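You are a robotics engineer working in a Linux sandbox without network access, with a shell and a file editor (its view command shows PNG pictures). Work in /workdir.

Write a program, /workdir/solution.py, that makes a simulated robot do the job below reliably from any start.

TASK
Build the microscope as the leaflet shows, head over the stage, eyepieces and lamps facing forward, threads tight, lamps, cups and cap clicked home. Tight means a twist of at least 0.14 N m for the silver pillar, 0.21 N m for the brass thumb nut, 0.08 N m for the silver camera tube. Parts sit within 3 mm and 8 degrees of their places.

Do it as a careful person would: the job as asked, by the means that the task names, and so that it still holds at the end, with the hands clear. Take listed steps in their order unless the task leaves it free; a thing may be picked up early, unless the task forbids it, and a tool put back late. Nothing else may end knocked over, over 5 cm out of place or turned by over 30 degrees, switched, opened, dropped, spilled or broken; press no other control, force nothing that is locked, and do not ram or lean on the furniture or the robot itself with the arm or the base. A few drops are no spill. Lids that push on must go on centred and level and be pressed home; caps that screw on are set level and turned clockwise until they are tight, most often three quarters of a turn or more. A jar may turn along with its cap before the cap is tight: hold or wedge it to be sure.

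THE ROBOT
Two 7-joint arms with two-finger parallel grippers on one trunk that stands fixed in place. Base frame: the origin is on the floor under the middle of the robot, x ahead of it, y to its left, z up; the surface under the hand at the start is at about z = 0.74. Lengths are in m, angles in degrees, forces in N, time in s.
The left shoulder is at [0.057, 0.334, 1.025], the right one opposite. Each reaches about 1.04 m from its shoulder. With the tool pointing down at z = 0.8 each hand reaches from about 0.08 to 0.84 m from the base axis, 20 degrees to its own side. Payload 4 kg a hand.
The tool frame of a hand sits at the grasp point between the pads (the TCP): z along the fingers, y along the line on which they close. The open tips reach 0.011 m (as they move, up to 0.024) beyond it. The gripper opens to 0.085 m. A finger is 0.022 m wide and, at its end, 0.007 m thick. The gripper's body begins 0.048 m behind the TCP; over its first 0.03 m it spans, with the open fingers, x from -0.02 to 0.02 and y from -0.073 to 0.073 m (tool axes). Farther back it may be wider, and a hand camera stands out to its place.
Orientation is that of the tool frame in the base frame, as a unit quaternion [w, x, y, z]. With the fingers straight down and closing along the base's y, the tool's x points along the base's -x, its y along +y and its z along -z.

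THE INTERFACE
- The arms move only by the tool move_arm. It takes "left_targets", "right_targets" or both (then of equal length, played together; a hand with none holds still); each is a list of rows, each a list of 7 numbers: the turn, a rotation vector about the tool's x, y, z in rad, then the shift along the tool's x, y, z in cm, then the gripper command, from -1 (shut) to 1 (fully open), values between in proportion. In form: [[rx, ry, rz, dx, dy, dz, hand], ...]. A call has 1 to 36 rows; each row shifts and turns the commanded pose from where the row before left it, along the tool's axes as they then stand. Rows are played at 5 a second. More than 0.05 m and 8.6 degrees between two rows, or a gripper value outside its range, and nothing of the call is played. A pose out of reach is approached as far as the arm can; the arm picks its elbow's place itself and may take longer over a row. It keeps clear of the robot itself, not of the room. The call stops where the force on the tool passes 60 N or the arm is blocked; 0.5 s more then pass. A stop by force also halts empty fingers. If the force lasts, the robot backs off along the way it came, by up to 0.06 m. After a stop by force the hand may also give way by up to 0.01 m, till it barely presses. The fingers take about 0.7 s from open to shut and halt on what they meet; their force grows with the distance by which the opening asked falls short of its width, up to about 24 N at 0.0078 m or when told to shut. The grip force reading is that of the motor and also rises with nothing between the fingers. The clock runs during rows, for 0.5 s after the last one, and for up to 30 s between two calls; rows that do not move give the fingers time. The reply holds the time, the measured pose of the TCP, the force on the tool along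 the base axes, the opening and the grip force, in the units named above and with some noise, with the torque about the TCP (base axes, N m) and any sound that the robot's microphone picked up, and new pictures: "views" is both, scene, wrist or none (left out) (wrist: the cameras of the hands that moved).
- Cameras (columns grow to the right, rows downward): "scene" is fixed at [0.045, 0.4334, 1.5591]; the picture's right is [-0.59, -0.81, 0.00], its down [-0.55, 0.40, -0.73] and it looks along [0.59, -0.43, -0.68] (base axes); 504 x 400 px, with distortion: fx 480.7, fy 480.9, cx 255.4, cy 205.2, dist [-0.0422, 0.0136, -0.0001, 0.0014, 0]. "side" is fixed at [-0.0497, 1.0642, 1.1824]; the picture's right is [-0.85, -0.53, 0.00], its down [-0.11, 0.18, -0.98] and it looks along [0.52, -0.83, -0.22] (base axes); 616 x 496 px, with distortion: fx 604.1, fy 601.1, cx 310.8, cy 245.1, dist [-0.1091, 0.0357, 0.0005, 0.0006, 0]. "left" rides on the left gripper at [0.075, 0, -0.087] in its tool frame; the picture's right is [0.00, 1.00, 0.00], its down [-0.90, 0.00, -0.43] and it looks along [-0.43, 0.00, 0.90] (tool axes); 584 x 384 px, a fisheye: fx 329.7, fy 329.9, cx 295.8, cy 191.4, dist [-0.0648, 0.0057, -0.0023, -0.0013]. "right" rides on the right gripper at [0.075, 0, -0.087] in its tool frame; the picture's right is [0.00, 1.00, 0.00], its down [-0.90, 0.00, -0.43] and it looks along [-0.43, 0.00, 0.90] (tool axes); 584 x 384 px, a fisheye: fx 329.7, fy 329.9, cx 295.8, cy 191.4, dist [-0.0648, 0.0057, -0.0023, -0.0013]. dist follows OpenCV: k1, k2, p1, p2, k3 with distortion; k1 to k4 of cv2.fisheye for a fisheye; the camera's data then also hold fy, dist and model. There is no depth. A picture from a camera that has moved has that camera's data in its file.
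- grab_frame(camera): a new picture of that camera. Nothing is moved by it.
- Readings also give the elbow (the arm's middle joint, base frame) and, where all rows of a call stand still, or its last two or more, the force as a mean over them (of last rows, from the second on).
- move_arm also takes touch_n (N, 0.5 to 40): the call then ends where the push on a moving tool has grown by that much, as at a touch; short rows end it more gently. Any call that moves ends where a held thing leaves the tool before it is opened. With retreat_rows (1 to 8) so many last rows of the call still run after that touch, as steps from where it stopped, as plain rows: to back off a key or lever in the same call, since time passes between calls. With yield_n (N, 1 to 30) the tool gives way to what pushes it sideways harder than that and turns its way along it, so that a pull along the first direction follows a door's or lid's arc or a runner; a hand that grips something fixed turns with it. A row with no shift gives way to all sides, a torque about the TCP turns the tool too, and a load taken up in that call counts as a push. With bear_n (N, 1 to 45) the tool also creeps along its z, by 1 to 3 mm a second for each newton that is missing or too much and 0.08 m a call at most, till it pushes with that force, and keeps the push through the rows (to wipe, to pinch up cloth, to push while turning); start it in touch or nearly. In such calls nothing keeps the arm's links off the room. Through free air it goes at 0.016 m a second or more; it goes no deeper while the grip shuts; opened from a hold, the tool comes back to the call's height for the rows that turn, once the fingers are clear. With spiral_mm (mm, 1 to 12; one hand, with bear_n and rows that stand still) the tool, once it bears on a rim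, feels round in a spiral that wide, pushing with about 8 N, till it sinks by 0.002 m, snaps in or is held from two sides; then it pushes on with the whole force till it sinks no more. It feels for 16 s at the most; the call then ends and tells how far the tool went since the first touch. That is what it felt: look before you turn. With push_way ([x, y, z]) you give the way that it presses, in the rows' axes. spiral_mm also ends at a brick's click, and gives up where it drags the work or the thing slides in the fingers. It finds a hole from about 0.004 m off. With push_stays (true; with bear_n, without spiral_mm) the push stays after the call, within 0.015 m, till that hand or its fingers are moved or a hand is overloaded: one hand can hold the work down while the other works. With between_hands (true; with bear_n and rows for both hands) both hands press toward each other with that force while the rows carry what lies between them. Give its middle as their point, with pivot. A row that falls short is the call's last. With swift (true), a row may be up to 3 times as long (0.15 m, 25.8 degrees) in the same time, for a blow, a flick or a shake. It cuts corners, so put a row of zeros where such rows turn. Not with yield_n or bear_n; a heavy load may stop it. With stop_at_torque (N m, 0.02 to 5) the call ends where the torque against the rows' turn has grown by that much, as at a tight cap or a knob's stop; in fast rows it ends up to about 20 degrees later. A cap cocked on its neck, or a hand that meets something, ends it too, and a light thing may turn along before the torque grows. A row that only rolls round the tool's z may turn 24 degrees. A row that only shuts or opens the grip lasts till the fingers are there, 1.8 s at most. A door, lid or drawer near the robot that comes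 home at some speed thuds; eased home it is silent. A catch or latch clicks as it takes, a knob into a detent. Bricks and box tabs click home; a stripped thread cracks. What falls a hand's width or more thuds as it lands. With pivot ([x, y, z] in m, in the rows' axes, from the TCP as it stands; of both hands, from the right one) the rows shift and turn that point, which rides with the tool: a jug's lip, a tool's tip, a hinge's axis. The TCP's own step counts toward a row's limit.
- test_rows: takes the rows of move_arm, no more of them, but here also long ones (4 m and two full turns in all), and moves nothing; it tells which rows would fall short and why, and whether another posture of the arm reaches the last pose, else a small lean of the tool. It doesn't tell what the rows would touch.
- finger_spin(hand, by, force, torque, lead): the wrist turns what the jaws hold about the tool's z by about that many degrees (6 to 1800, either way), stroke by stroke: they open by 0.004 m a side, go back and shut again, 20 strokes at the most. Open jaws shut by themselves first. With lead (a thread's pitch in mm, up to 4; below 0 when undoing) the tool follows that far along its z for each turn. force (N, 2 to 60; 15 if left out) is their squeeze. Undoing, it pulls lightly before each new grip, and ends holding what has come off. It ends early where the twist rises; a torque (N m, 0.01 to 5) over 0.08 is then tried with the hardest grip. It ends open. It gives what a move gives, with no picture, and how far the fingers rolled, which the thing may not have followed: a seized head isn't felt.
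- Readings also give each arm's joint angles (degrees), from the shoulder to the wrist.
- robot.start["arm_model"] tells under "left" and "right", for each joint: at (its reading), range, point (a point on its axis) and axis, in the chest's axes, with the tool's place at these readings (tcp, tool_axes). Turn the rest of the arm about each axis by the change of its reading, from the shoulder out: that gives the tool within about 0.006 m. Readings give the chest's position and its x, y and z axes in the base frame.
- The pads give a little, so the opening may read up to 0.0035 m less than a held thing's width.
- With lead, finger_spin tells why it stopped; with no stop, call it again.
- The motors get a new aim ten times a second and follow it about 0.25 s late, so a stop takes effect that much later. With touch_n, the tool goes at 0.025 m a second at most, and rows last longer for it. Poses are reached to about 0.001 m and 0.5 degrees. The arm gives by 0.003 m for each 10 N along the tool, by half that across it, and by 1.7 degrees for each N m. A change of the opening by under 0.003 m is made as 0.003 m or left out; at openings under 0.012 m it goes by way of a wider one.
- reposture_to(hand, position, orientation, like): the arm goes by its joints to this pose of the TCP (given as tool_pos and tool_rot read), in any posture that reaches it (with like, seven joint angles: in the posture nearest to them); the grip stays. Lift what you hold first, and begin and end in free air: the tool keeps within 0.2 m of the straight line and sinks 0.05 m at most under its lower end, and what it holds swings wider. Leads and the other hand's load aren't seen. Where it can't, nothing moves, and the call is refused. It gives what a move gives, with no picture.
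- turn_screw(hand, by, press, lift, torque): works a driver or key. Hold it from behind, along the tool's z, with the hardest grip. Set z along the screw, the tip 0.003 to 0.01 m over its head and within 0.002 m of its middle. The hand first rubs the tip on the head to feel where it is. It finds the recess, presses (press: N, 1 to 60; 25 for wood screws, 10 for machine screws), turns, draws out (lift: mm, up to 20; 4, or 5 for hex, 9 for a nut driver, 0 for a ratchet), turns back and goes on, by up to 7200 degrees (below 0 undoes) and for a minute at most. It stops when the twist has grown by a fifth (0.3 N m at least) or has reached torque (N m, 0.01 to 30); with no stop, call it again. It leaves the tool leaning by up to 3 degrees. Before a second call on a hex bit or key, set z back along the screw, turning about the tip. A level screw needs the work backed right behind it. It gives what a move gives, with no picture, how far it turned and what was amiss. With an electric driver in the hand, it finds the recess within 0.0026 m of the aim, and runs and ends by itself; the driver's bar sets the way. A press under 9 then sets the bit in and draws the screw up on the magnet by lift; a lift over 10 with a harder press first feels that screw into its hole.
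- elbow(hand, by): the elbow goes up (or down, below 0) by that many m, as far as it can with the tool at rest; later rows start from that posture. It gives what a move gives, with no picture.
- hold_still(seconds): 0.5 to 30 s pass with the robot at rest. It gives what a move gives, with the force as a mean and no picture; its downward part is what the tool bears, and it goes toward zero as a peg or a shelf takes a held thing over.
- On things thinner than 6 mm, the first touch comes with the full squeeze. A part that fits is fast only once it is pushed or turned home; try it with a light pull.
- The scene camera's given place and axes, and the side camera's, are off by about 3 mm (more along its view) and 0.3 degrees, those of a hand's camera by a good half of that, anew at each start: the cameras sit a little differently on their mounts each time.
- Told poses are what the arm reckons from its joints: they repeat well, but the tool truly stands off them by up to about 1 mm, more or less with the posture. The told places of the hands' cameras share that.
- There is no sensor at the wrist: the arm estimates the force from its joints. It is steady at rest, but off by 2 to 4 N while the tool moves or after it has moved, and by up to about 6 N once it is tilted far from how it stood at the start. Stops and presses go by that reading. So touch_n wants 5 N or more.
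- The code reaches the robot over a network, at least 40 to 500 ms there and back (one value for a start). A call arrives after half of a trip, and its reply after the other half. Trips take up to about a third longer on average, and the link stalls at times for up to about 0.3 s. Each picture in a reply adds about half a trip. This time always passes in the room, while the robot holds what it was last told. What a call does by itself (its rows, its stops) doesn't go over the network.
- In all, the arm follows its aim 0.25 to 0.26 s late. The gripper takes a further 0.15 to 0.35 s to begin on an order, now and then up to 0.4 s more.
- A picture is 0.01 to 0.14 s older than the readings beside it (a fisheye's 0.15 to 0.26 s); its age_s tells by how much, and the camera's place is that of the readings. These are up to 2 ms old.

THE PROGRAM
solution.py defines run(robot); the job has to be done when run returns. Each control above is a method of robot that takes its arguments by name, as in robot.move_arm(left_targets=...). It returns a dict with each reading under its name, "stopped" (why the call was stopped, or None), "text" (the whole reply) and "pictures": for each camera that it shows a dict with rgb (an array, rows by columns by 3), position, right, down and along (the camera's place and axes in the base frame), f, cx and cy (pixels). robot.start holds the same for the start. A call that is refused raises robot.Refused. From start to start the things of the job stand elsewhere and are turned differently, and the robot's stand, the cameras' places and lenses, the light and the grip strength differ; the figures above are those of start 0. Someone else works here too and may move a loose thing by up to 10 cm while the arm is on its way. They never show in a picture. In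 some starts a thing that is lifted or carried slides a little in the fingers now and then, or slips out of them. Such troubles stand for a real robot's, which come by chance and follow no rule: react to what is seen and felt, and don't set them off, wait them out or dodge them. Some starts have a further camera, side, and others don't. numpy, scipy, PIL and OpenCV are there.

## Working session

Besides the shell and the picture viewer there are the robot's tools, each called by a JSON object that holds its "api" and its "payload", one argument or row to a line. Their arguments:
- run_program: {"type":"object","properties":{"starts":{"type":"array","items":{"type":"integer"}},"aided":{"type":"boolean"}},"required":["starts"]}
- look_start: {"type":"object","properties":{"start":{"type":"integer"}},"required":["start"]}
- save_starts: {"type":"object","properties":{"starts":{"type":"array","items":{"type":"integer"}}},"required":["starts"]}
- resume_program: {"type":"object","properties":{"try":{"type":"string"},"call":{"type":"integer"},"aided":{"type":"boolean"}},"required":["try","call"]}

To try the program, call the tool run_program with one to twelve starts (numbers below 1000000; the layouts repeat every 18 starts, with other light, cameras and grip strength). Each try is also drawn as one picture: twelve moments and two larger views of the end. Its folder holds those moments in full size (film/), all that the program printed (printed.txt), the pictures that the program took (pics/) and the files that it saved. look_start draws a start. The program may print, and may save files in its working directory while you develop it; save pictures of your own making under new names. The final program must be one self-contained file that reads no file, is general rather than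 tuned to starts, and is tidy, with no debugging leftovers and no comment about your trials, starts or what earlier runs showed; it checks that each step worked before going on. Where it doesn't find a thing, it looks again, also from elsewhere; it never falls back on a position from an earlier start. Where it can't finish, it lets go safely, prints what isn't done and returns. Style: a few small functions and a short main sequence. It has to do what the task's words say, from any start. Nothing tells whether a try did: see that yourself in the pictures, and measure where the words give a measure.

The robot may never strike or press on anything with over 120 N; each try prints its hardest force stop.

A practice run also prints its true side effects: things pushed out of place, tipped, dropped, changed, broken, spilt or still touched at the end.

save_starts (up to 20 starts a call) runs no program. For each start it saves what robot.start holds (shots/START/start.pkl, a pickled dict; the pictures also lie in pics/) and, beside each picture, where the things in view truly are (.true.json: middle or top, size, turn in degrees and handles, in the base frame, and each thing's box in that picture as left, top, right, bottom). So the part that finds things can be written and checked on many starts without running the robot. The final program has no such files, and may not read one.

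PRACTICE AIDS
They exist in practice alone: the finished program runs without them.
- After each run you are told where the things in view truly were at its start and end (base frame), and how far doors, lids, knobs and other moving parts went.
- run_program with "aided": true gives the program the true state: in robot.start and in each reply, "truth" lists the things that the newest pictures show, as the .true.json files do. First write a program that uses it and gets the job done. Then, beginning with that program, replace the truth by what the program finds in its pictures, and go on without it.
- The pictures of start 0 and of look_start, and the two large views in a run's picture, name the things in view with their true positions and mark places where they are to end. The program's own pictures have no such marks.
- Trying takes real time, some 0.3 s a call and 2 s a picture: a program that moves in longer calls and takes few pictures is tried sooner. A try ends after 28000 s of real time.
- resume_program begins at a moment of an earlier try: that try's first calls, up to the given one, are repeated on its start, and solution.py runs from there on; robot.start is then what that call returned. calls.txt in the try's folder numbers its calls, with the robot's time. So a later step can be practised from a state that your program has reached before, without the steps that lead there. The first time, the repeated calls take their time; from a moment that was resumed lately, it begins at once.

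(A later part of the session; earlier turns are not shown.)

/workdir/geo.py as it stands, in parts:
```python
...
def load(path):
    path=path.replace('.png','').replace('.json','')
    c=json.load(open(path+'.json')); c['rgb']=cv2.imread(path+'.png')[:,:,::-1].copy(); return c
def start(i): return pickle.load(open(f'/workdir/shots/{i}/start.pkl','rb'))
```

View /workdir/v/a.png

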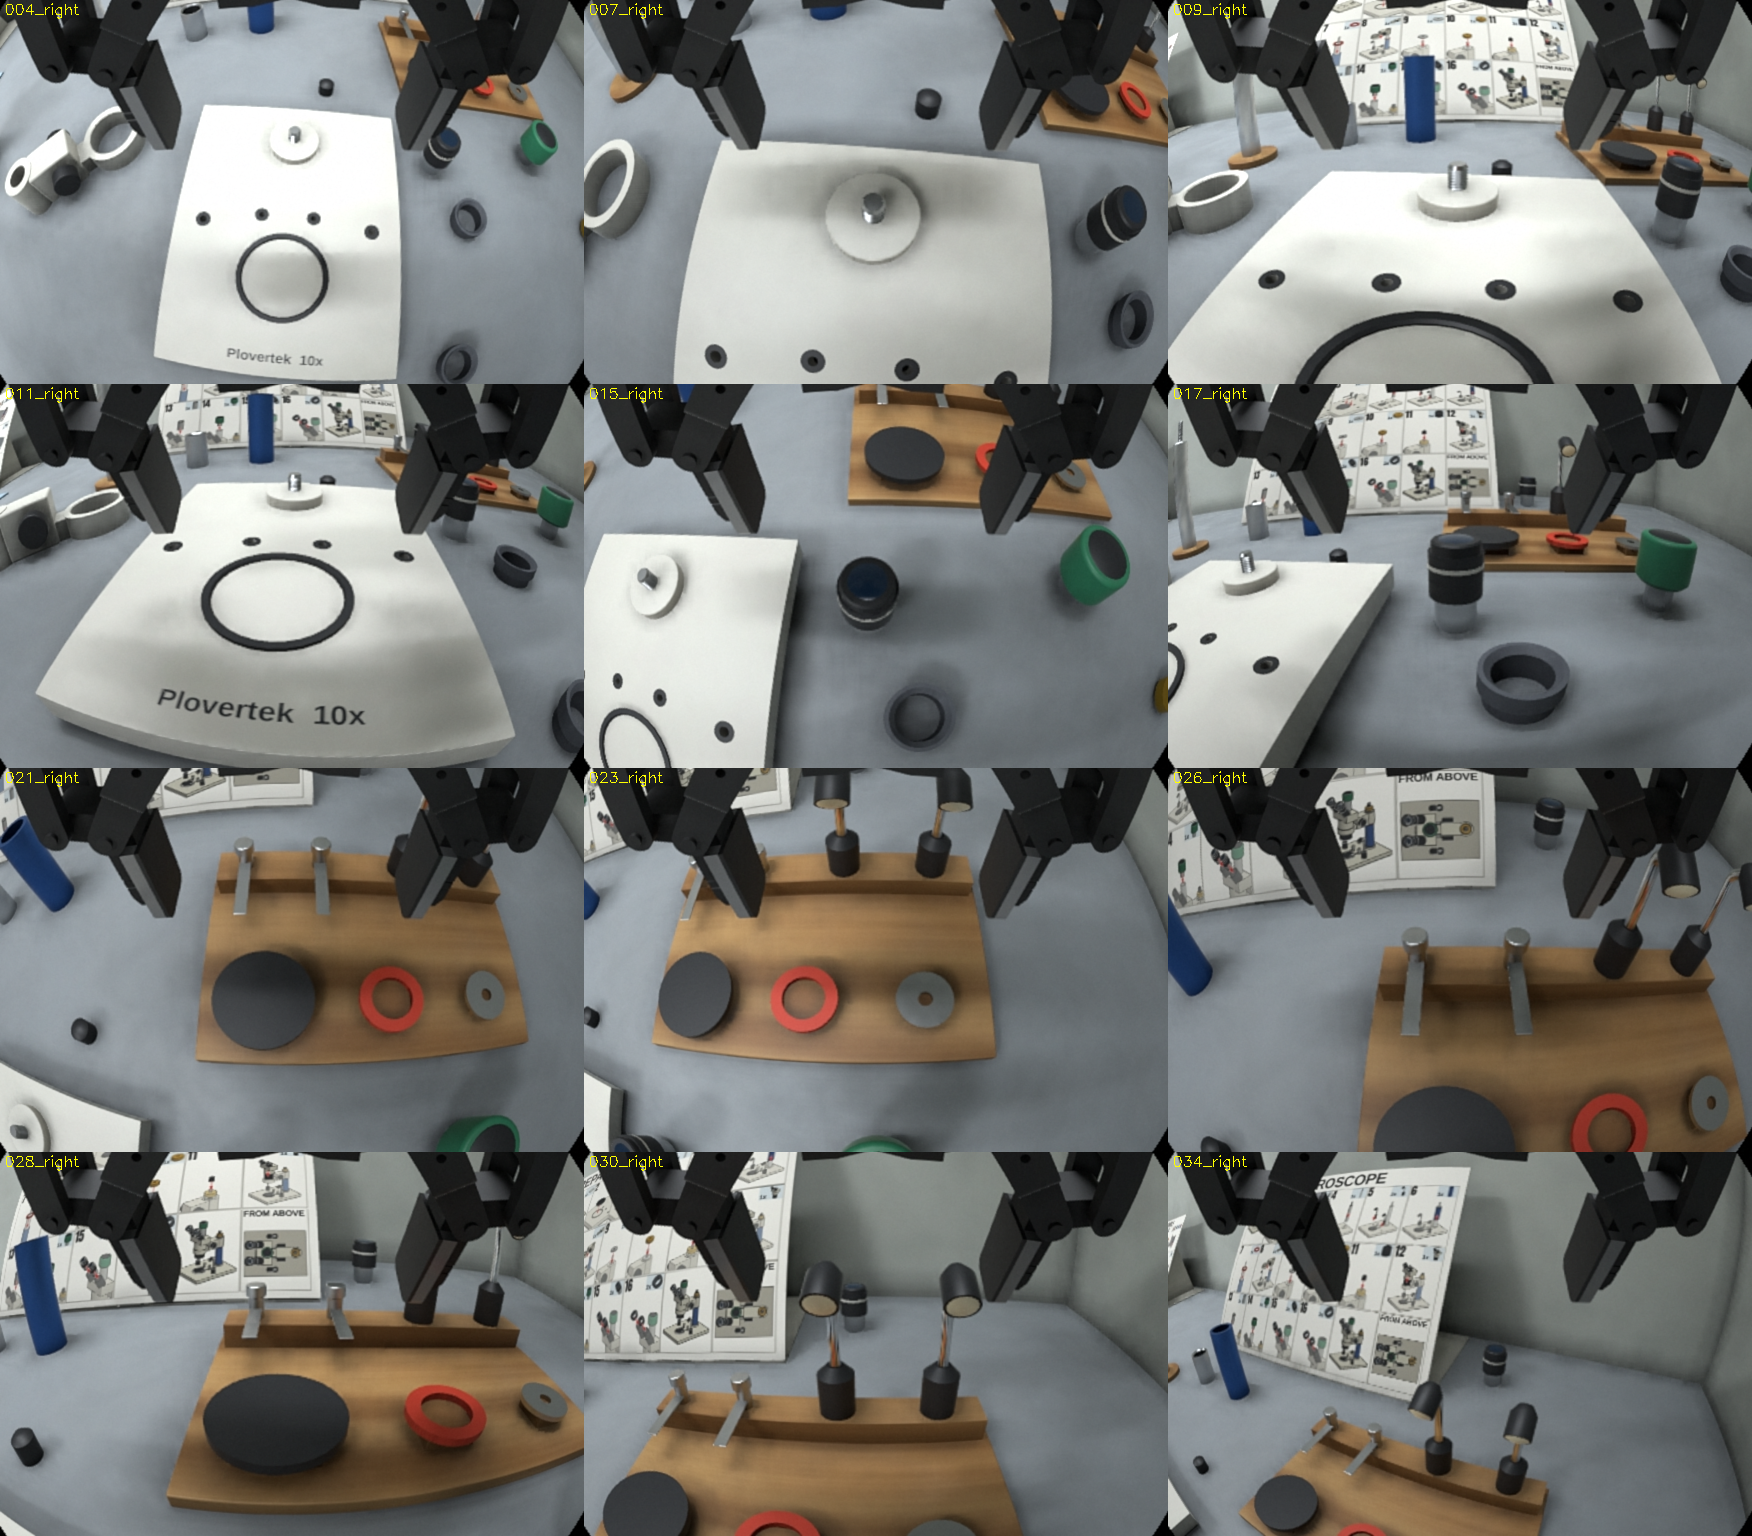

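View /workdir/v/b.png

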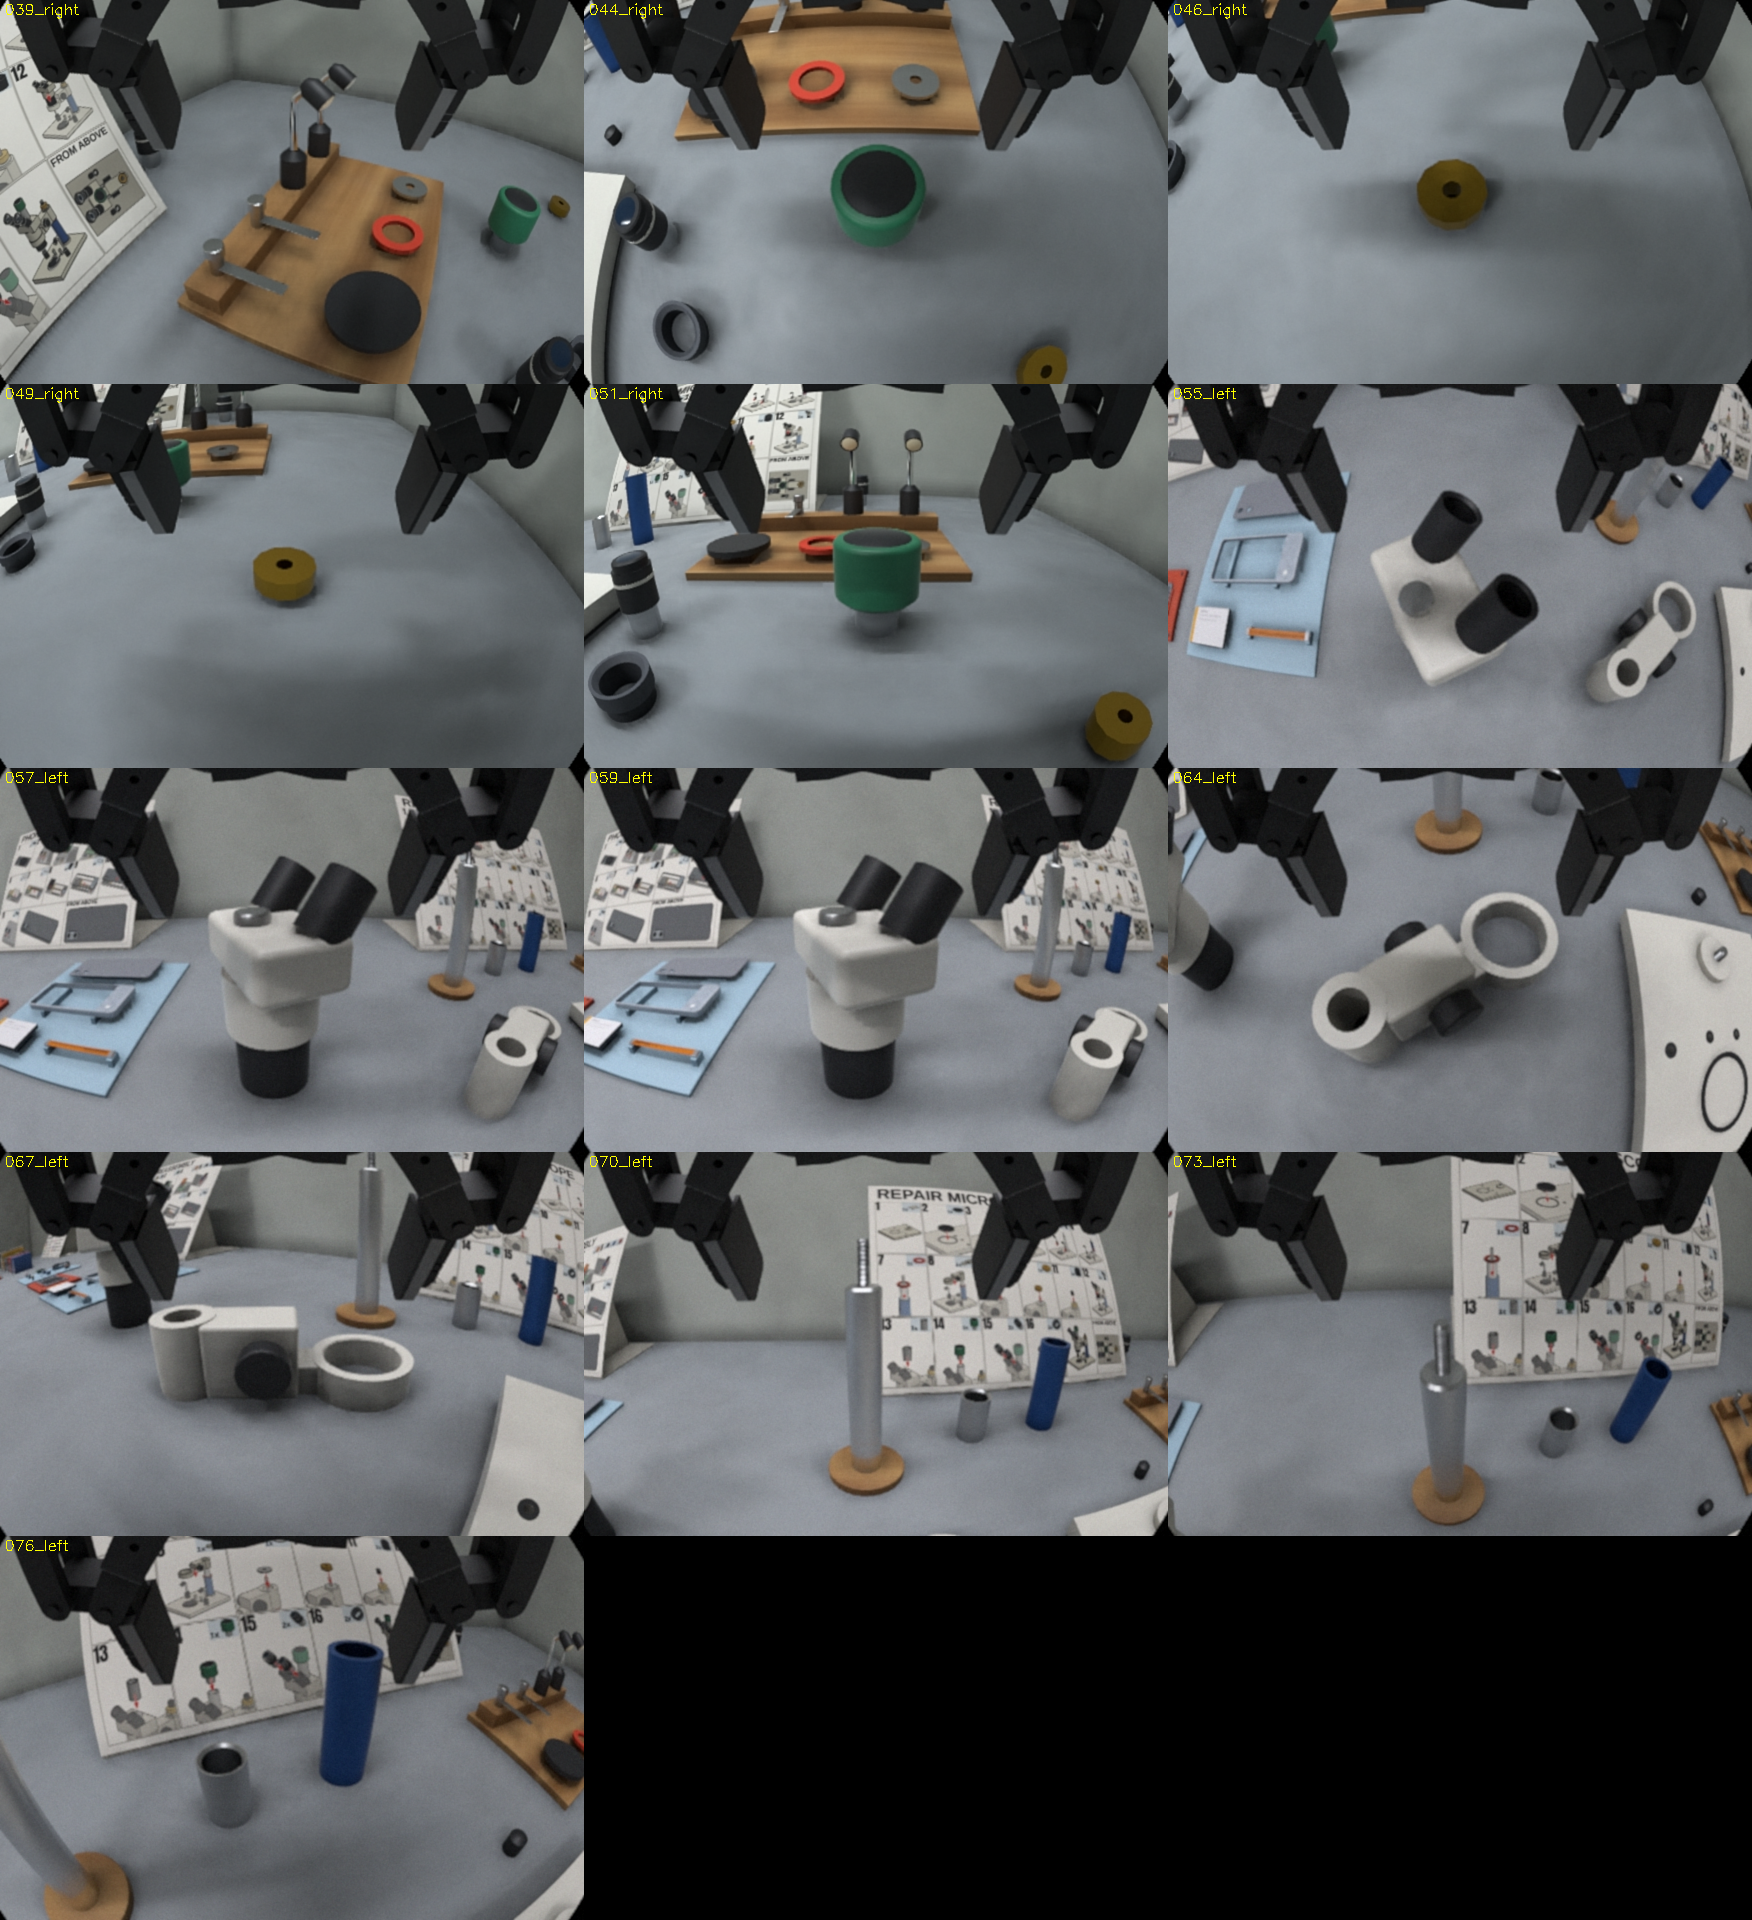

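```bash
cd /workdir && cat > t1.py <<'EOF'
from geo import *
from scipy.spatial.transform import Rotation as Rot
def qmat(q): return Rot.from_quat([q[1],q[2],q[3],q[0]]).as_matrix()
ims=[]
for i in range(18):
    s=start(i)
    for h in ('left','right'):
        c=s['pictures'][h]; R=np.array(s['arm_model'][h]['tool_axes']).T; p=np.array(s[h+'_tool_pos'])
        A=np.array([c['right'],c['down'],c['along']])@R
        if i<8: print(i,h,np.round(1000*R.T@(c['position']-p),1),np.round(A[0],4),np.round(A[2],4),s[h+'_gripper_width'])
        if i<8: ims.append(cv2.resize(c['rgb'][225:285,150:440,::-1],None,fx=3,fy=3,interpolation=cv2.INTER_CUBIC))
for im in ims:
    cv2.line(im,(0,50),(870,50),(0,255,255),1); cv2.line(im,(100,0),(100,180),(0,255,255),1); cv2.line(im,(760,0),(760,180),(0,255,255),1)
cv2.imwrite('v/a.png',np.vstack([np.hstack(ims[2*k:2*k+2]) for k in range(8)]))
EOF
python3 t1.py
```

```text
0 left [ 74.7   0.7 -88.2] [-1.e-04  1.e+00  2.e-04] [-4.308e-01 -2.000e-04  9.025e-01] 0.0852
0 right [ 75.3  -0.4 -87.3] [3.e-04 1.e+00 2.e-04] [-4.309e-01 -1.000e-04  9.024e-01] 0.0852
1 left [ 75.3  -0.2 -88. ] [-6.0e-04  1.0e+00 -1.5e-03] [-0.4289  0.0011  0.9033] 0.0852
1 right [ 75.    0.6 -87.5] [-0.0012  1.     -0.0015] [-4.289e-01  8.000e-04  9.034e-01] 0.0852
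2 left [ 75.3   0.7 -88.1] [ 1.0e-04  1.0e+00 -1.7e-03] [-0.4297  0.0015  0.903 ] 0.0853
2 right [ 74.4  -0.4 -87.9] [ 1.0e-04  1.0e+00 -1.4e-03] [-0.43    0.0014  0.9028] 0.0853
3 left [ 75.3  -0.3 -87.9] [-9.0e-04  1.0e+00 -2.2e-03] [-0.4294  0.0017  0.9031] 0.0853
3 right [ 75.1   0.5 -87.6] [-8.0e-04  1.0e+00 -2.2e-03] [-0.4294  0.0017  0.9031] 0.0853
4 left [ 75.2  -0.4 -87.8] [ 1.e-03  1.e+00 -5.e-04] [-4.305e-01  8.000e-04  9.026e-01] 0.0852
4 right [ 75.3   0.4 -87.5] [ 1.e-03  1.e+00 -5.e-04] [-0.4304  0.001   0.9027] 0.0852
5 left [ 74.9  -0.3 -88.6] [-2.e-04  1.e+00  5.e-04] [-4.312e-01 -5.000e-04  9.023e-01] 0.0851
5 right [ 75.2   0.3 -87.7] [-7.e-04  1.e+00  6.e-04] [-4.315e-01 -8.000e-04  9.021e-01] 0.0851
6 left [ 74.7  -0.5 -88.2] [ 2.0e-04  1.0e+00 -1.4e-03] [-0.4301  0.0013  0.9028] 0.0853
6 right [ 75.7   0.5 -87.6] [ 2.0e-04  1.0e+00 -1.4e-03] [-0.4304  0.0014  0.9027] 0.0853
7 left [ 75.    0.2 -88.1] [ 0.0012  1.     -0.0025] [-0.4299  0.0027  0.9029] 0.0851
7 right [ 74.8  -0.5 -87.6] [ 0.0013  1.     -0.0021] [-0.43    0.0023  0.9029] 0.0851
```

View /workdir/v/a.png

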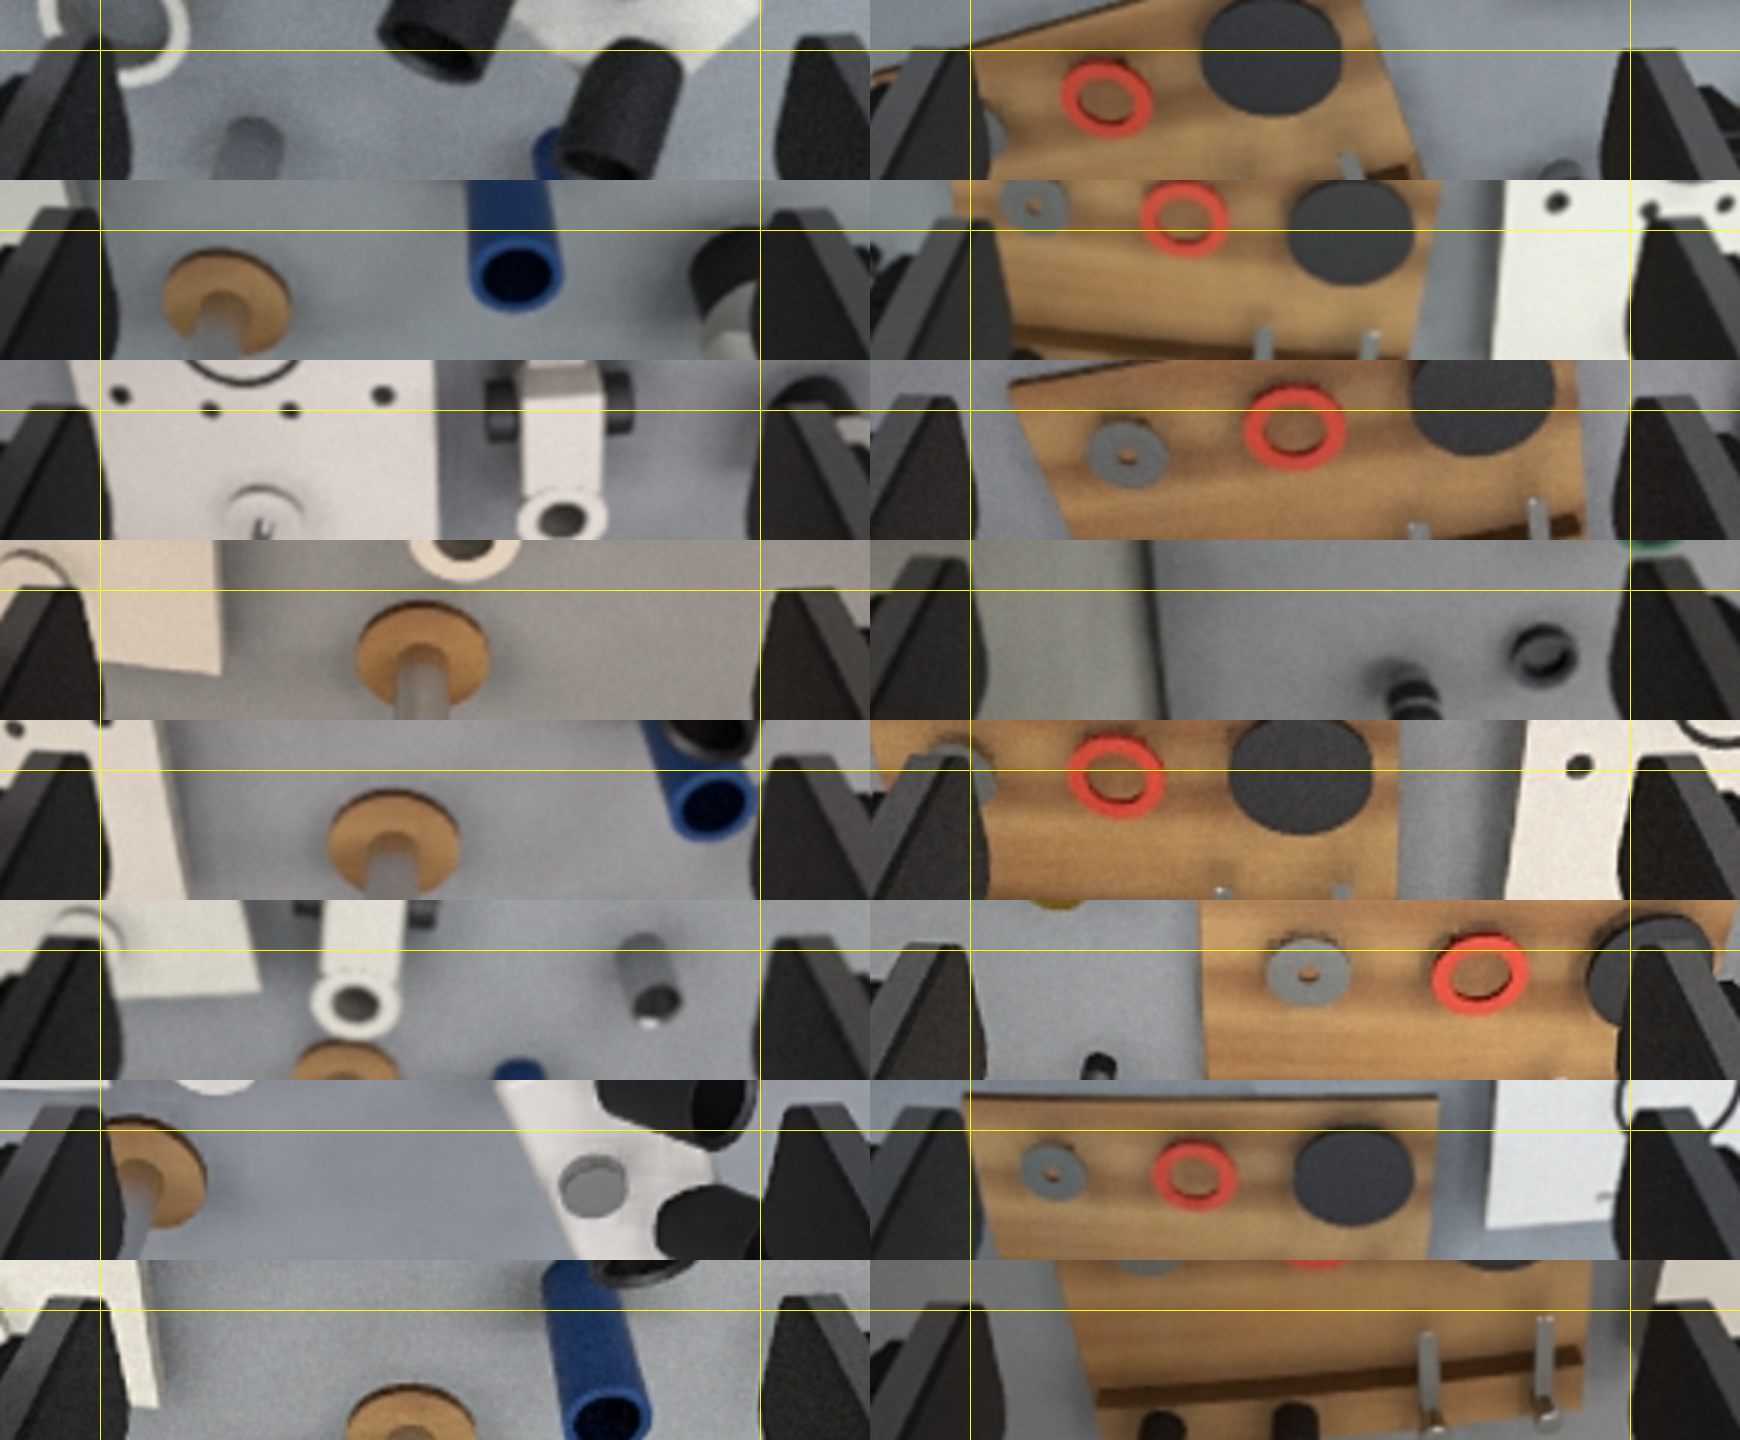

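```bash
mkdir -p /workdir/src && cd /workdir && cat > src/a_geom.py <<'EOF'
import cv2
import numpy as np
from scipy.spatial.transform import Rotation

MM = 0.001
UP = np.array([0.0, 0.0, 1.0])
TABLE = 0.74


# ---------------------------------------------------------------- poses (4 x 4 matrices)

def pose(x=0.0, y=0.0, z=0.0, yaw=0.0, pitch=0.0, roll=0.0):
    T = np.eye(4)
    T[:3, :3] = Rotation.from_euler("ZYX", [yaw, pitch, roll], degrees=True).as_matrix()
    T[:3, 3] = x, y, z
    return T


def nudge(v):
    """The pose for a shift v[:3] and a rotation vector v[3:]."""
    T = np.eye(4)
    T[:3, :3] = Rotation.from_rotvec(v[3:]).as_matrix()
    T[:3, 3] = v[:3]
    return T


def inv(T):
    return np.linalg.inv(T)


def apply(T, points):
    return np.asarray(points) @ T[:3, :3].T + T[:3, 3]


def shifted(T, by):
    T = T.copy()
    T[:3, 3] += by
    return T


def unit(v):
    return v / (np.linalg.norm(v, axis=-1, keepdims=True) + 1e-12)


def wrap(degrees):
    return (degrees + 180.0) % 360.0 - 180.0


def yaw_of(T):
    return float(np.degrees(np.arctan2(T[1, 0], T[0, 0])))


def angle(u, v):
    return float(np.degrees(np.arccos(np.clip(unit(u) @ unit(v), -1.0, 1.0))))


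def gap(A, B):
    return float(np.linalg.norm(A[:3, 3] - B[:3, 3]))


# ---------------------------------------------------------------- solids

class Solid:
    """A piece of a part, in mm: `at` places it in the part's frame."""

    def __init__(self, colour, at):
        self.colour = np.array(colour, float)
        self.at = np.eye(4) if at is None else at


class Round(Solid):
    """A cylinder or cone about z from z0 to z1, perhaps with a bore."""

    def __init__(self, colour, z0, z1, r0, r1=None, bore=0.0, at=None):
        super().__init__(colour, at)
        self.z0, self.z1, self.bore = z0 * MM, z1 * MM, bore * MM
        self.r0, self.r1 = r0 * MM, (r0 if r1 is None else r1) * MM
        self.slope = (self.r1 - self.r0) / (self.z1 - self.z0)

    def hit(self, eye, rays):
        """Distance along each ray to the solid, and the face met (0 wall, 1 and 2 ends, 3 bore)."""
        found = []
        for face, r, k in ((0, self.r0, self.slope), (3, self.bore, 0.0)):
            if r > 0:
                s, ds = r + k * (eye[2] - self.z0), k * rays[:, 2]
                a = rays[:, 0] ** 2 + rays[:, 1] ** 2 - ds ** 2
                b = rays[:, :2] @ eye[:2] - s * ds
                root = np.sqrt(b * b - a * (eye[:2] @ eye[:2] - s * s))
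                for t in ((-b - root) / a, (-b + root) / a):
                    z = eye[2] + t * rays[:, 2]
                    found.append((face, np.where((z >= self.z0) & (z <= self.z1), t, np.inf)))
        for face, z, r in ((1, self.z1, self.r1), (2, self.z0, self.r0)):
            t = (z - eye[2]) / rays[:, 2]
            out = np.hypot(eye[0] + t * rays[:, 0], eye[1] + t * rays[:, 1])
            found.append((face, np.where((out <= r) & (out >= self.bore), t, np.inf)))
        t = np.array([f[1] for f in found])
        t[~(t > 0)] = np.inf
        return t.min(0), np.array([f[0] for f in found])[t.argmin(0)]

    def edges(self, eye, step):
        """Points on the rims and on the outline as seen from the eye, with their tangents."""
        points, tangents = [], []
        for z, r in ((self.z0, self.r0), (self.z1, self.r1), (self.z0, self.bore), (self.z1, self.bore)):
            if r > 0:
                a = np.linspace(0, 2 * np.pi, max(12, int(2 * np.pi * r / step)), endpoint=False)
                points.append(np.c_[r * np.cos(a), r * np.sin(a), np.full(len(a), z)])
                tangents.append(np.c_[-np.sin(a), np.cos(a), 0 * a])
        c = (self.r0 + self.slope * (eye[2] - self.z0)) / (np.hypot(eye[0], eye[1]) + 1e-9)
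        if abs(c) < 1:
            for a in np.arctan2(eye[1], eye[0]) + np.array([-1, 1]) * np.arccos(c):
                ends = [np.array([r * np.cos(a), r * np.sin(a), z])
                        for r, z in ((self.r0, self.z0), (self.r1, self.z1))]
                line(*ends, step, points, tangents)
        return np.vstack(points), np.vstack(tangents)

    def distance(self, p):
        """How far points are from the solid, its bore counted as filled."""
        out = np.hypot(p[:, 0], p[:, 1]) - max(self.r0, self.r1)
        along = np.maximum(self.z0 - p[:, 2], p[:, 2] - self.z1)
        return signed(np.c_[out, along])


class Box(Solid):
    def __init__(self, colour, xs, ys, zs, at=None):
        super().__init__(colour, at)
        self.low, self.high = np.array([xs, ys, zs], float).T * MM

    def hit(self, eye, rays):
        a, b = (self.low - eye) / rays, (self.high - eye) / rays
        enter, leave = np.minimum(a, b), np.maximum(a, b).min(1)
        t = enter.max(1)
        return np.where((t < leave) & (t > 0), t, np.inf), np.array([0, 4, 1])[enter.argmax(1)]

    def edges(self, eye, step):
        points, tangents = [], []
        for corner in np.ndindex(2, 2, 2):
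            for axis in np.flatnonzero(np.array(corner) == 0):
                start = np.where(corner, self.high, self.low)
                line(start, np.where(np.arange(3) == axis, self.high, start), step, points, tangents)
        return np.vstack(points), np.vstack(tangents)

    def distance(self, p):
        return signed(np.maximum(self.low - p, p - self.high))


def signed(excess):
    return np.linalg.norm(np.maximum(excess, 0), axis=1) + np.minimum(excess.max(1), 0)


def line(a, b, step, points, tangents):
    n = max(1, int(np.linalg.norm(b - a) / step))
    points.append(a + np.outer((np.arange(n) + 0.5) / n, b - a))
    tangents.append(np.tile(unit(b - a), (n, 1)))


def placed(solids, T):
    return [(s, T @ s.at) for s in solids]


def cast(scene, eye, rays):
    """Depth, index of the solid (-1 for none) and face that each ray meets in a list of placed solids."""
    depth, which, face = np.full(len(rays), np.inf), np.full(len(rays), -1), np.zeros(len(rays), int)
    with np.errstate(all="ignore"):
        for k, (solid, T) in enumerate(scene):
            t, f = solid.hit((eye - T[:3, 3]) @ T[:3, :3], rays @ T[:3, :3])
            nearer = t < depth
            depth[nearer], which[nearer], face[nearer] = t[nearer], k, f[nearer]
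    return depth, which, face
EOF
cat > meas.py <<'EOF'
"""offline measuring helpers"""
import sys; sys.path.insert(0,'src')
from a_geom import *
import geo, glob
from scipy.optimize import least_squares
class Cam:
    def __init__(s,path,fix=None):
        s.c=geo.load(path); s.rgb=s.c['rgb']; s.name=path.split('/')[-1]
        T=np.eye(4); A=np.array([s.c['right'],s.c['down'],s.c['along']]).T
        u,_,vt=np.linalg.svd(A); T[:3,:3]=u@vt; T[:3,3]=s.c['position']; s.T0=T; s.T=T
        s.f=cv2.GaussianBlur(s.rgb.astype(np.float32),(0,0),0.6)
    def fix(s,v): s.T=s.T0@nudge(np.array(v)); return s
    def cd(s,T=None):
        T=s.T if T is None else T
        return dict(s.c,position=T[:3,3],right=T[:3,0],down=T[:3,1],along=T[:3,2])
    def project(s,P,T=None): return geo.project(s.cd(T),P)
    def rays(s,uv): return geo.rays(s.cd(),uv)
    def onplane(s,uv,z): return geo.onplane(s.cd(),uv,z)
def sample(img,uv):
    sh=uv.shape[:-1]; m=uv.reshape(1,-1,2).astype(np.float32)
    out=np.concatenate([cv2.remap(img,m[:,i:i+30000],None,cv2.INTER_CUBIC,borderMode=cv2.BORDER_REPLICATE) for i in range(0,m.shape[1],30000)],1)
    return out.reshape(*sh,-1)
def vis_edges(cam,scene,step=0.002,occ=()):
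    eye=cam.T[:3,3]; P=[];Tn=[];W=[]
    for k,(s,T) in enumerate(scene):
        p,t=s.edges(apply(inv(T),eye),step); P.append(apply(T,p)); Tn.append(t@T[:3,:3].T); W.append(np.full(len(p),k))
    P=np.vstack(P);Tn=np.vstack(Tn);W=np.concatenate(W)
    r=P-eye; d=np.linalg.norm(r,axis=1); r/=d[:,None]
    n=unit(np.cross(r,Tn)); full=list(scene)+list(occ)
    e=0.0015
    da,wa,fa=cast(full,eye,unit(r+e*n)); db,wb,fb=cast(full,eye,unit(r-e*n))
    near=np.minimum(da,db)
    cols=np.array([s.colour for s,_ in full]+[[-1,-1,-1]])
    ok=((wa==W)|(wb==W))&(np.abs(near-d)<0.004)&((np.abs(cols[wa]-cols[wb]).sum(1)>0)|(fa!=fb)|(np.abs(np.minimum(da,9)-np.minimum(db,9))>0.006))
    uv=cam.project(P); n2=unit(cam.project(P+0.0005*n)-uv); t2=unit(cam.project(P+0.0005*Tn)-uv); n2=np.c_[-t2[:,1],t2[:,0]]
    ok&=(uv[:,0]>4)&(uv[:,0]<cam.rgb.shape[1]-5)&(uv[:,1]>4)&(uv[:,1]<cam.rgb.shape[0]-5)
    return P[ok],uv[ok],n2[ok],W[ok]
def overlay(cam,scene,k=4,pad=15,rot=True,size=None,occ=(),draw=True):
    P,uv,n,W=vis_edges(cam,scene,0.0015,occ)
    lo=np.maximum(uv.min(0)-pad,0).astype(int); hi=np.minimum(uv.max(0)+pad,cam.rgb.shape[1::-1]).astype(int)
    if size: k=min(size[0]/(hi[0]-lo[0]),size[1]/(hi[1]-lo[1]))
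    im=cv2.resize(np.ascontiguousarray(cam.rgb[lo[1]:hi[1],lo[0]:hi[0],::-1]),None,fx=k,fy=k,interpolation=cv2.INTER_CUBIC)
    im=(255*(im/255.)**0.75).astype(np.uint8)
    if draw:
      for q in (uv-lo+0.5)*k-0.5: cv2.circle(im,(int(round(q[0]*8)),int(round(q[1]*8))),7,(255,0,255),-1,cv2.LINE_AA,3)
    if rot: im=cv2.rotate(im,cv2.ROTATE_180)
    if size:
        o=np.zeros((size[1],size[0],3),np.uint8); o[:im.shape[0],:im.shape[1]]=im[:size[1],:size[0]]; im=o
    return im
def tile(ims,cols,out):
    ims=list(ims)
    while len(ims)%cols: ims.append(ims[0]*0)
    cv2.imwrite(out,np.vstack([np.hstack(ims[i:i+cols]) for i in range(0,len(ims),cols)]))
def search(cam,uv,n,S):
    s=np.arange(-S-1,S+1.01,0.5); prof=sample(cam.f,uv[:,None]+s[None,:,None]*n[:,None])
    g=np.linalg.norm(prof[:,2:]-prof[:,:-2],axis=2); s=s[1:-1]
    peak=(g[:,1:-1]>=g[:,2:])&(g[:,1:-1]>=g[:,:-2])
    j=np.argmax(g[:,1:-1]*peak*np.exp(-0.5*(s[1:-1]/S)**2),1)+1; i=np.arange(len(j))
    a,b,c=g[i,j-1],g[i,j],g[i,j+1]; off=s[j]+0.25*(a-c)/np.minimum(a-2*b+c,-1e-6)
    return off,np.clip((b-3)/15,0,1)*peak[i,j-1]
def fit(build,x0,free,cams,sched=(5,3,2,1.5),step=0.0015,verbose=True,occ=lambda x:(),prior=None):
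    """build(x)->scene; x dict; cams: list of (cam,prefix) prefix keys c?0..5 in mm / mrad"""
    x=dict(x0)
    def fixv(x,pre): return np.array([x.get(pre+str(i),0) for i in range(6)])*1e-3
    def local(s,p):
        if isinstance(s,Round):
            z=(p[:,2]-s.z0)/(s.z1-s.z0); r=np.hypot(p[:,0],p[:,1]); isb=np.abs(r-s.bore)<1e-7
            return z,isb,p[:,:2]/r[:,None]
        return (p-s.low)/(s.high-s.low)
    def back(s,l):
        if isinstance(s,Round):
            z,isb,d=l; r=np.where(isb,s.bore,s.r0+(s.r1-s.r0)*z); return np.c_[d*r[:,None],s.z0+z*(s.z1-s.z0)]
        return s.low+l*(s.high-s.low)
    for S in sched:
        scene=build(x); data=[]
        for cam,pre in cams:
            cam.fix(fixv(x,pre)); P,uv,n,W=vis_edges(cam,scene,step,occ(x))
            if len(P)==0: continue
            off,w=search(cam,uv,n,S)
            data.append((cam,pre,[(k,local(scene[k][0],apply(inv(scene[k][1]),P[W==k]))) for k in np.unique(W)],uv+off[:,None]*n,n,w))
        def res(v):
            y=dict(x,**dict(zip(free,v))); sc=build(y); out=[]
            for cam,pre,loc,q,n,w in data:
                P=np.vstack([apply(sc[k][1],back(sc[k][0],l)) for k,l in loc])
                out.append(np.sqrt(w)*((cam.project(P,cam.T0@nudge(fixv(y,pre)))-q)*n).sum(1))
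            out.append(np.array([(y[k]-x0.get(k,0))*(prior or {}).get(k,0.05) for k in free]))
            return np.concatenate(out)
        r=least_squares(res,[x.get(k,0) for k in free],loss='cauchy',f_scale=max(0.3,S/6),diff_step=None,x_scale=1.0,max_nfev=15)
        x.update(zip(free,r.x))
    for cam,pre in cams: cam.fix(fixv(x,pre))
    if verbose: print('med',np.round(np.median(np.abs(r.fun)),2),{k:round(float(x[k]),2) for k in free})
    return x
EOF
cat > t2.py <<'EOF'
from meas import *
import pickle
D='runs/004_start9/pics/'
C={n:Cam(D+f'{n:03d}_right') for n in (4,7,9,11,15,17)}
# rotated-picture coordinates -> raw
def raw(u,v): return (583-u,383-v)
c=C[4]; B=pose(.475,-.039,.74,-95-90)
for nm,(u,v) in dict(h1=(203,218),h2=(262,214),h3=(314,218),h4=(372,232),r0=(282,234),r1=(282,322),c1=(204,105),c2=(390,118),c3=(154,357),boss=(294,142)).items():
    print(nm,np.round(1000*apply(inv(B),c.onplane([raw(u,v)],0.76))[0],1))
EOF
python3 t2.py
```

```text
h1 [  0.7 -66.8  20. ]
h2 [ -7.2 -20.1  20. ]
h3 [-7.3 20.6 20. ]
h4 [ 1. 67. 20.]
r0 [ 7.7 -3.  20. ]
r1 [74.7  3.  20. ]
c1 [-114.6  -91.2   20. ]
c2 [-114.7   89.6   20. ]
c3 [117.9 -90.3  20. ]
boss [-76.5  -0.3  20. ]
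```

```bash
cd /workdir && cat > t2.py <<'EOF'
from meas import *
import pickle
D='runs/004_start9/pics/'
C={n:Cam(D+f'{n:03d}_right') for n in (0,4,7,9,11,15,17)}
WH,BK,SI,GR=(230,230,220),(40,40,40),(150,150,150),(60,60,60)
def base(x):
    h=x['h']
    s=[Box(WH,(-x['L'],x['L']),(-x['W'],x['W']),(x['z0'],h)),
       Round(BK,h,h+x['rh'],x['ro'],bore=x['ri'],at=pose(x['rx']*MM)),
       Round(WH,h,h+x['bh'],x['br'],at=pose(x['bx']*MM)),Round(SI,h+x['bh'],x['st'],x['sr'],at=pose(x['bx']*MM))]
    for sg in(-1,1):
        s+=[Round(GR,h,h+0.1,x['lr'],at=pose(x['lx']*MM,sg*x['ly']*MM)),Round(GR,h,h+0.1,x['cr'],at=pose(x['cx']*MM,sg*x['cy']*MM))]
    return placed(s,pose(x['x']*MM,x['y']*MM,TABLE,x['yaw']))
x=dict(x=475,y=-39,yaw=175,h=20,L=115,W=90,z0=3,rh=2,ro=34,ri=30,rx=40,bh=8,br=21,bx=-72,st=43,sr=5,lr=6,lx=0,ly=66,cr=5.5,cx=-8,cy=20)
cams=[(c,'r') for c in C.values()]
cf=['r%d'%i for i in range(6)]
x=fit(base,x,['x','y','yaw','rx','bx','ly','lx','cx']+cf[:3],cams,(10,8,5,3))
x=fit(base,x,[k for k in x if k not in cf+['h']]+cf,cams,(3,2,1.5))
x=fit(base,x,[k for k in x if k not in cf]+cf,cams,(1.5,1.5))
tile([overlay(C[n],base(x),size=(800,520)) for n in (4,9,11,15)],2,'v/a.png')
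pickle.dump(x,open('v/base.pkl','wb'))
EOF
time python3 t2.py
```

```text
med 0.37 {'x': 474.49, 'y': 48.01, 'yaw': 175.12, 'rx': 40.22, 'bx': -75.3, 'ly': 66.09, 'lx': 0.04, 'cx': -8.02, 'r0': 86.57, 'r1': -0.28, 'r2': 2.3}
med 0.21 {'x': 474.61, 'y': 46.52, 'yaw': 175.19, 'L': 115.06, 'W': 89.98, 'z0': 4.28, 'rh': 0.45, 'ro': 33.99, 'ri': 29.48, 'rx': 39.91, 'bh': 8.09, 'br': 20.72, 'bx': -74.87, 'st': 41.52, 'sr': 4.47, 'lr': 5.93, 'lx': 0.01, 'ly': 66.09, 'cr': 5.25, 'cx': -7.94, 'cy': 20.04, 'r0': 85.74, 'r1': -0.54, 'r2': 2.37, 'r3': -2.48, 'r4': -1.84, 'r5': -3.09}
med 0.22 {'x': 474.77, 'y': 129.29, 'yaw': 175.2, 'h': 21.98, 'L': 115.51, 'W': 90.1, 'z0': 6.23, 'rh': 0.03, 'ro': 34.16, 'ri': 29.55, 'rx': 39.64, 'bh': 7.69, 'br': 20.81, 'bx': -75.41, 'st': 43.03, 'sr': 4.52, 'lr': 5.92, 'lx': -0.41, 'ly': 66.18, 'cr': 5.23, 'cx': -8.39, 'cy': 20.11, 'r0': 168.56, 'r1': 0.89, 'r2': 0.67, 'r3': -1.9, 'r4': -1.99, 'r5': -3.81}
real	0m5.174s
user	0m9.518s
sys	0m0.155s
```

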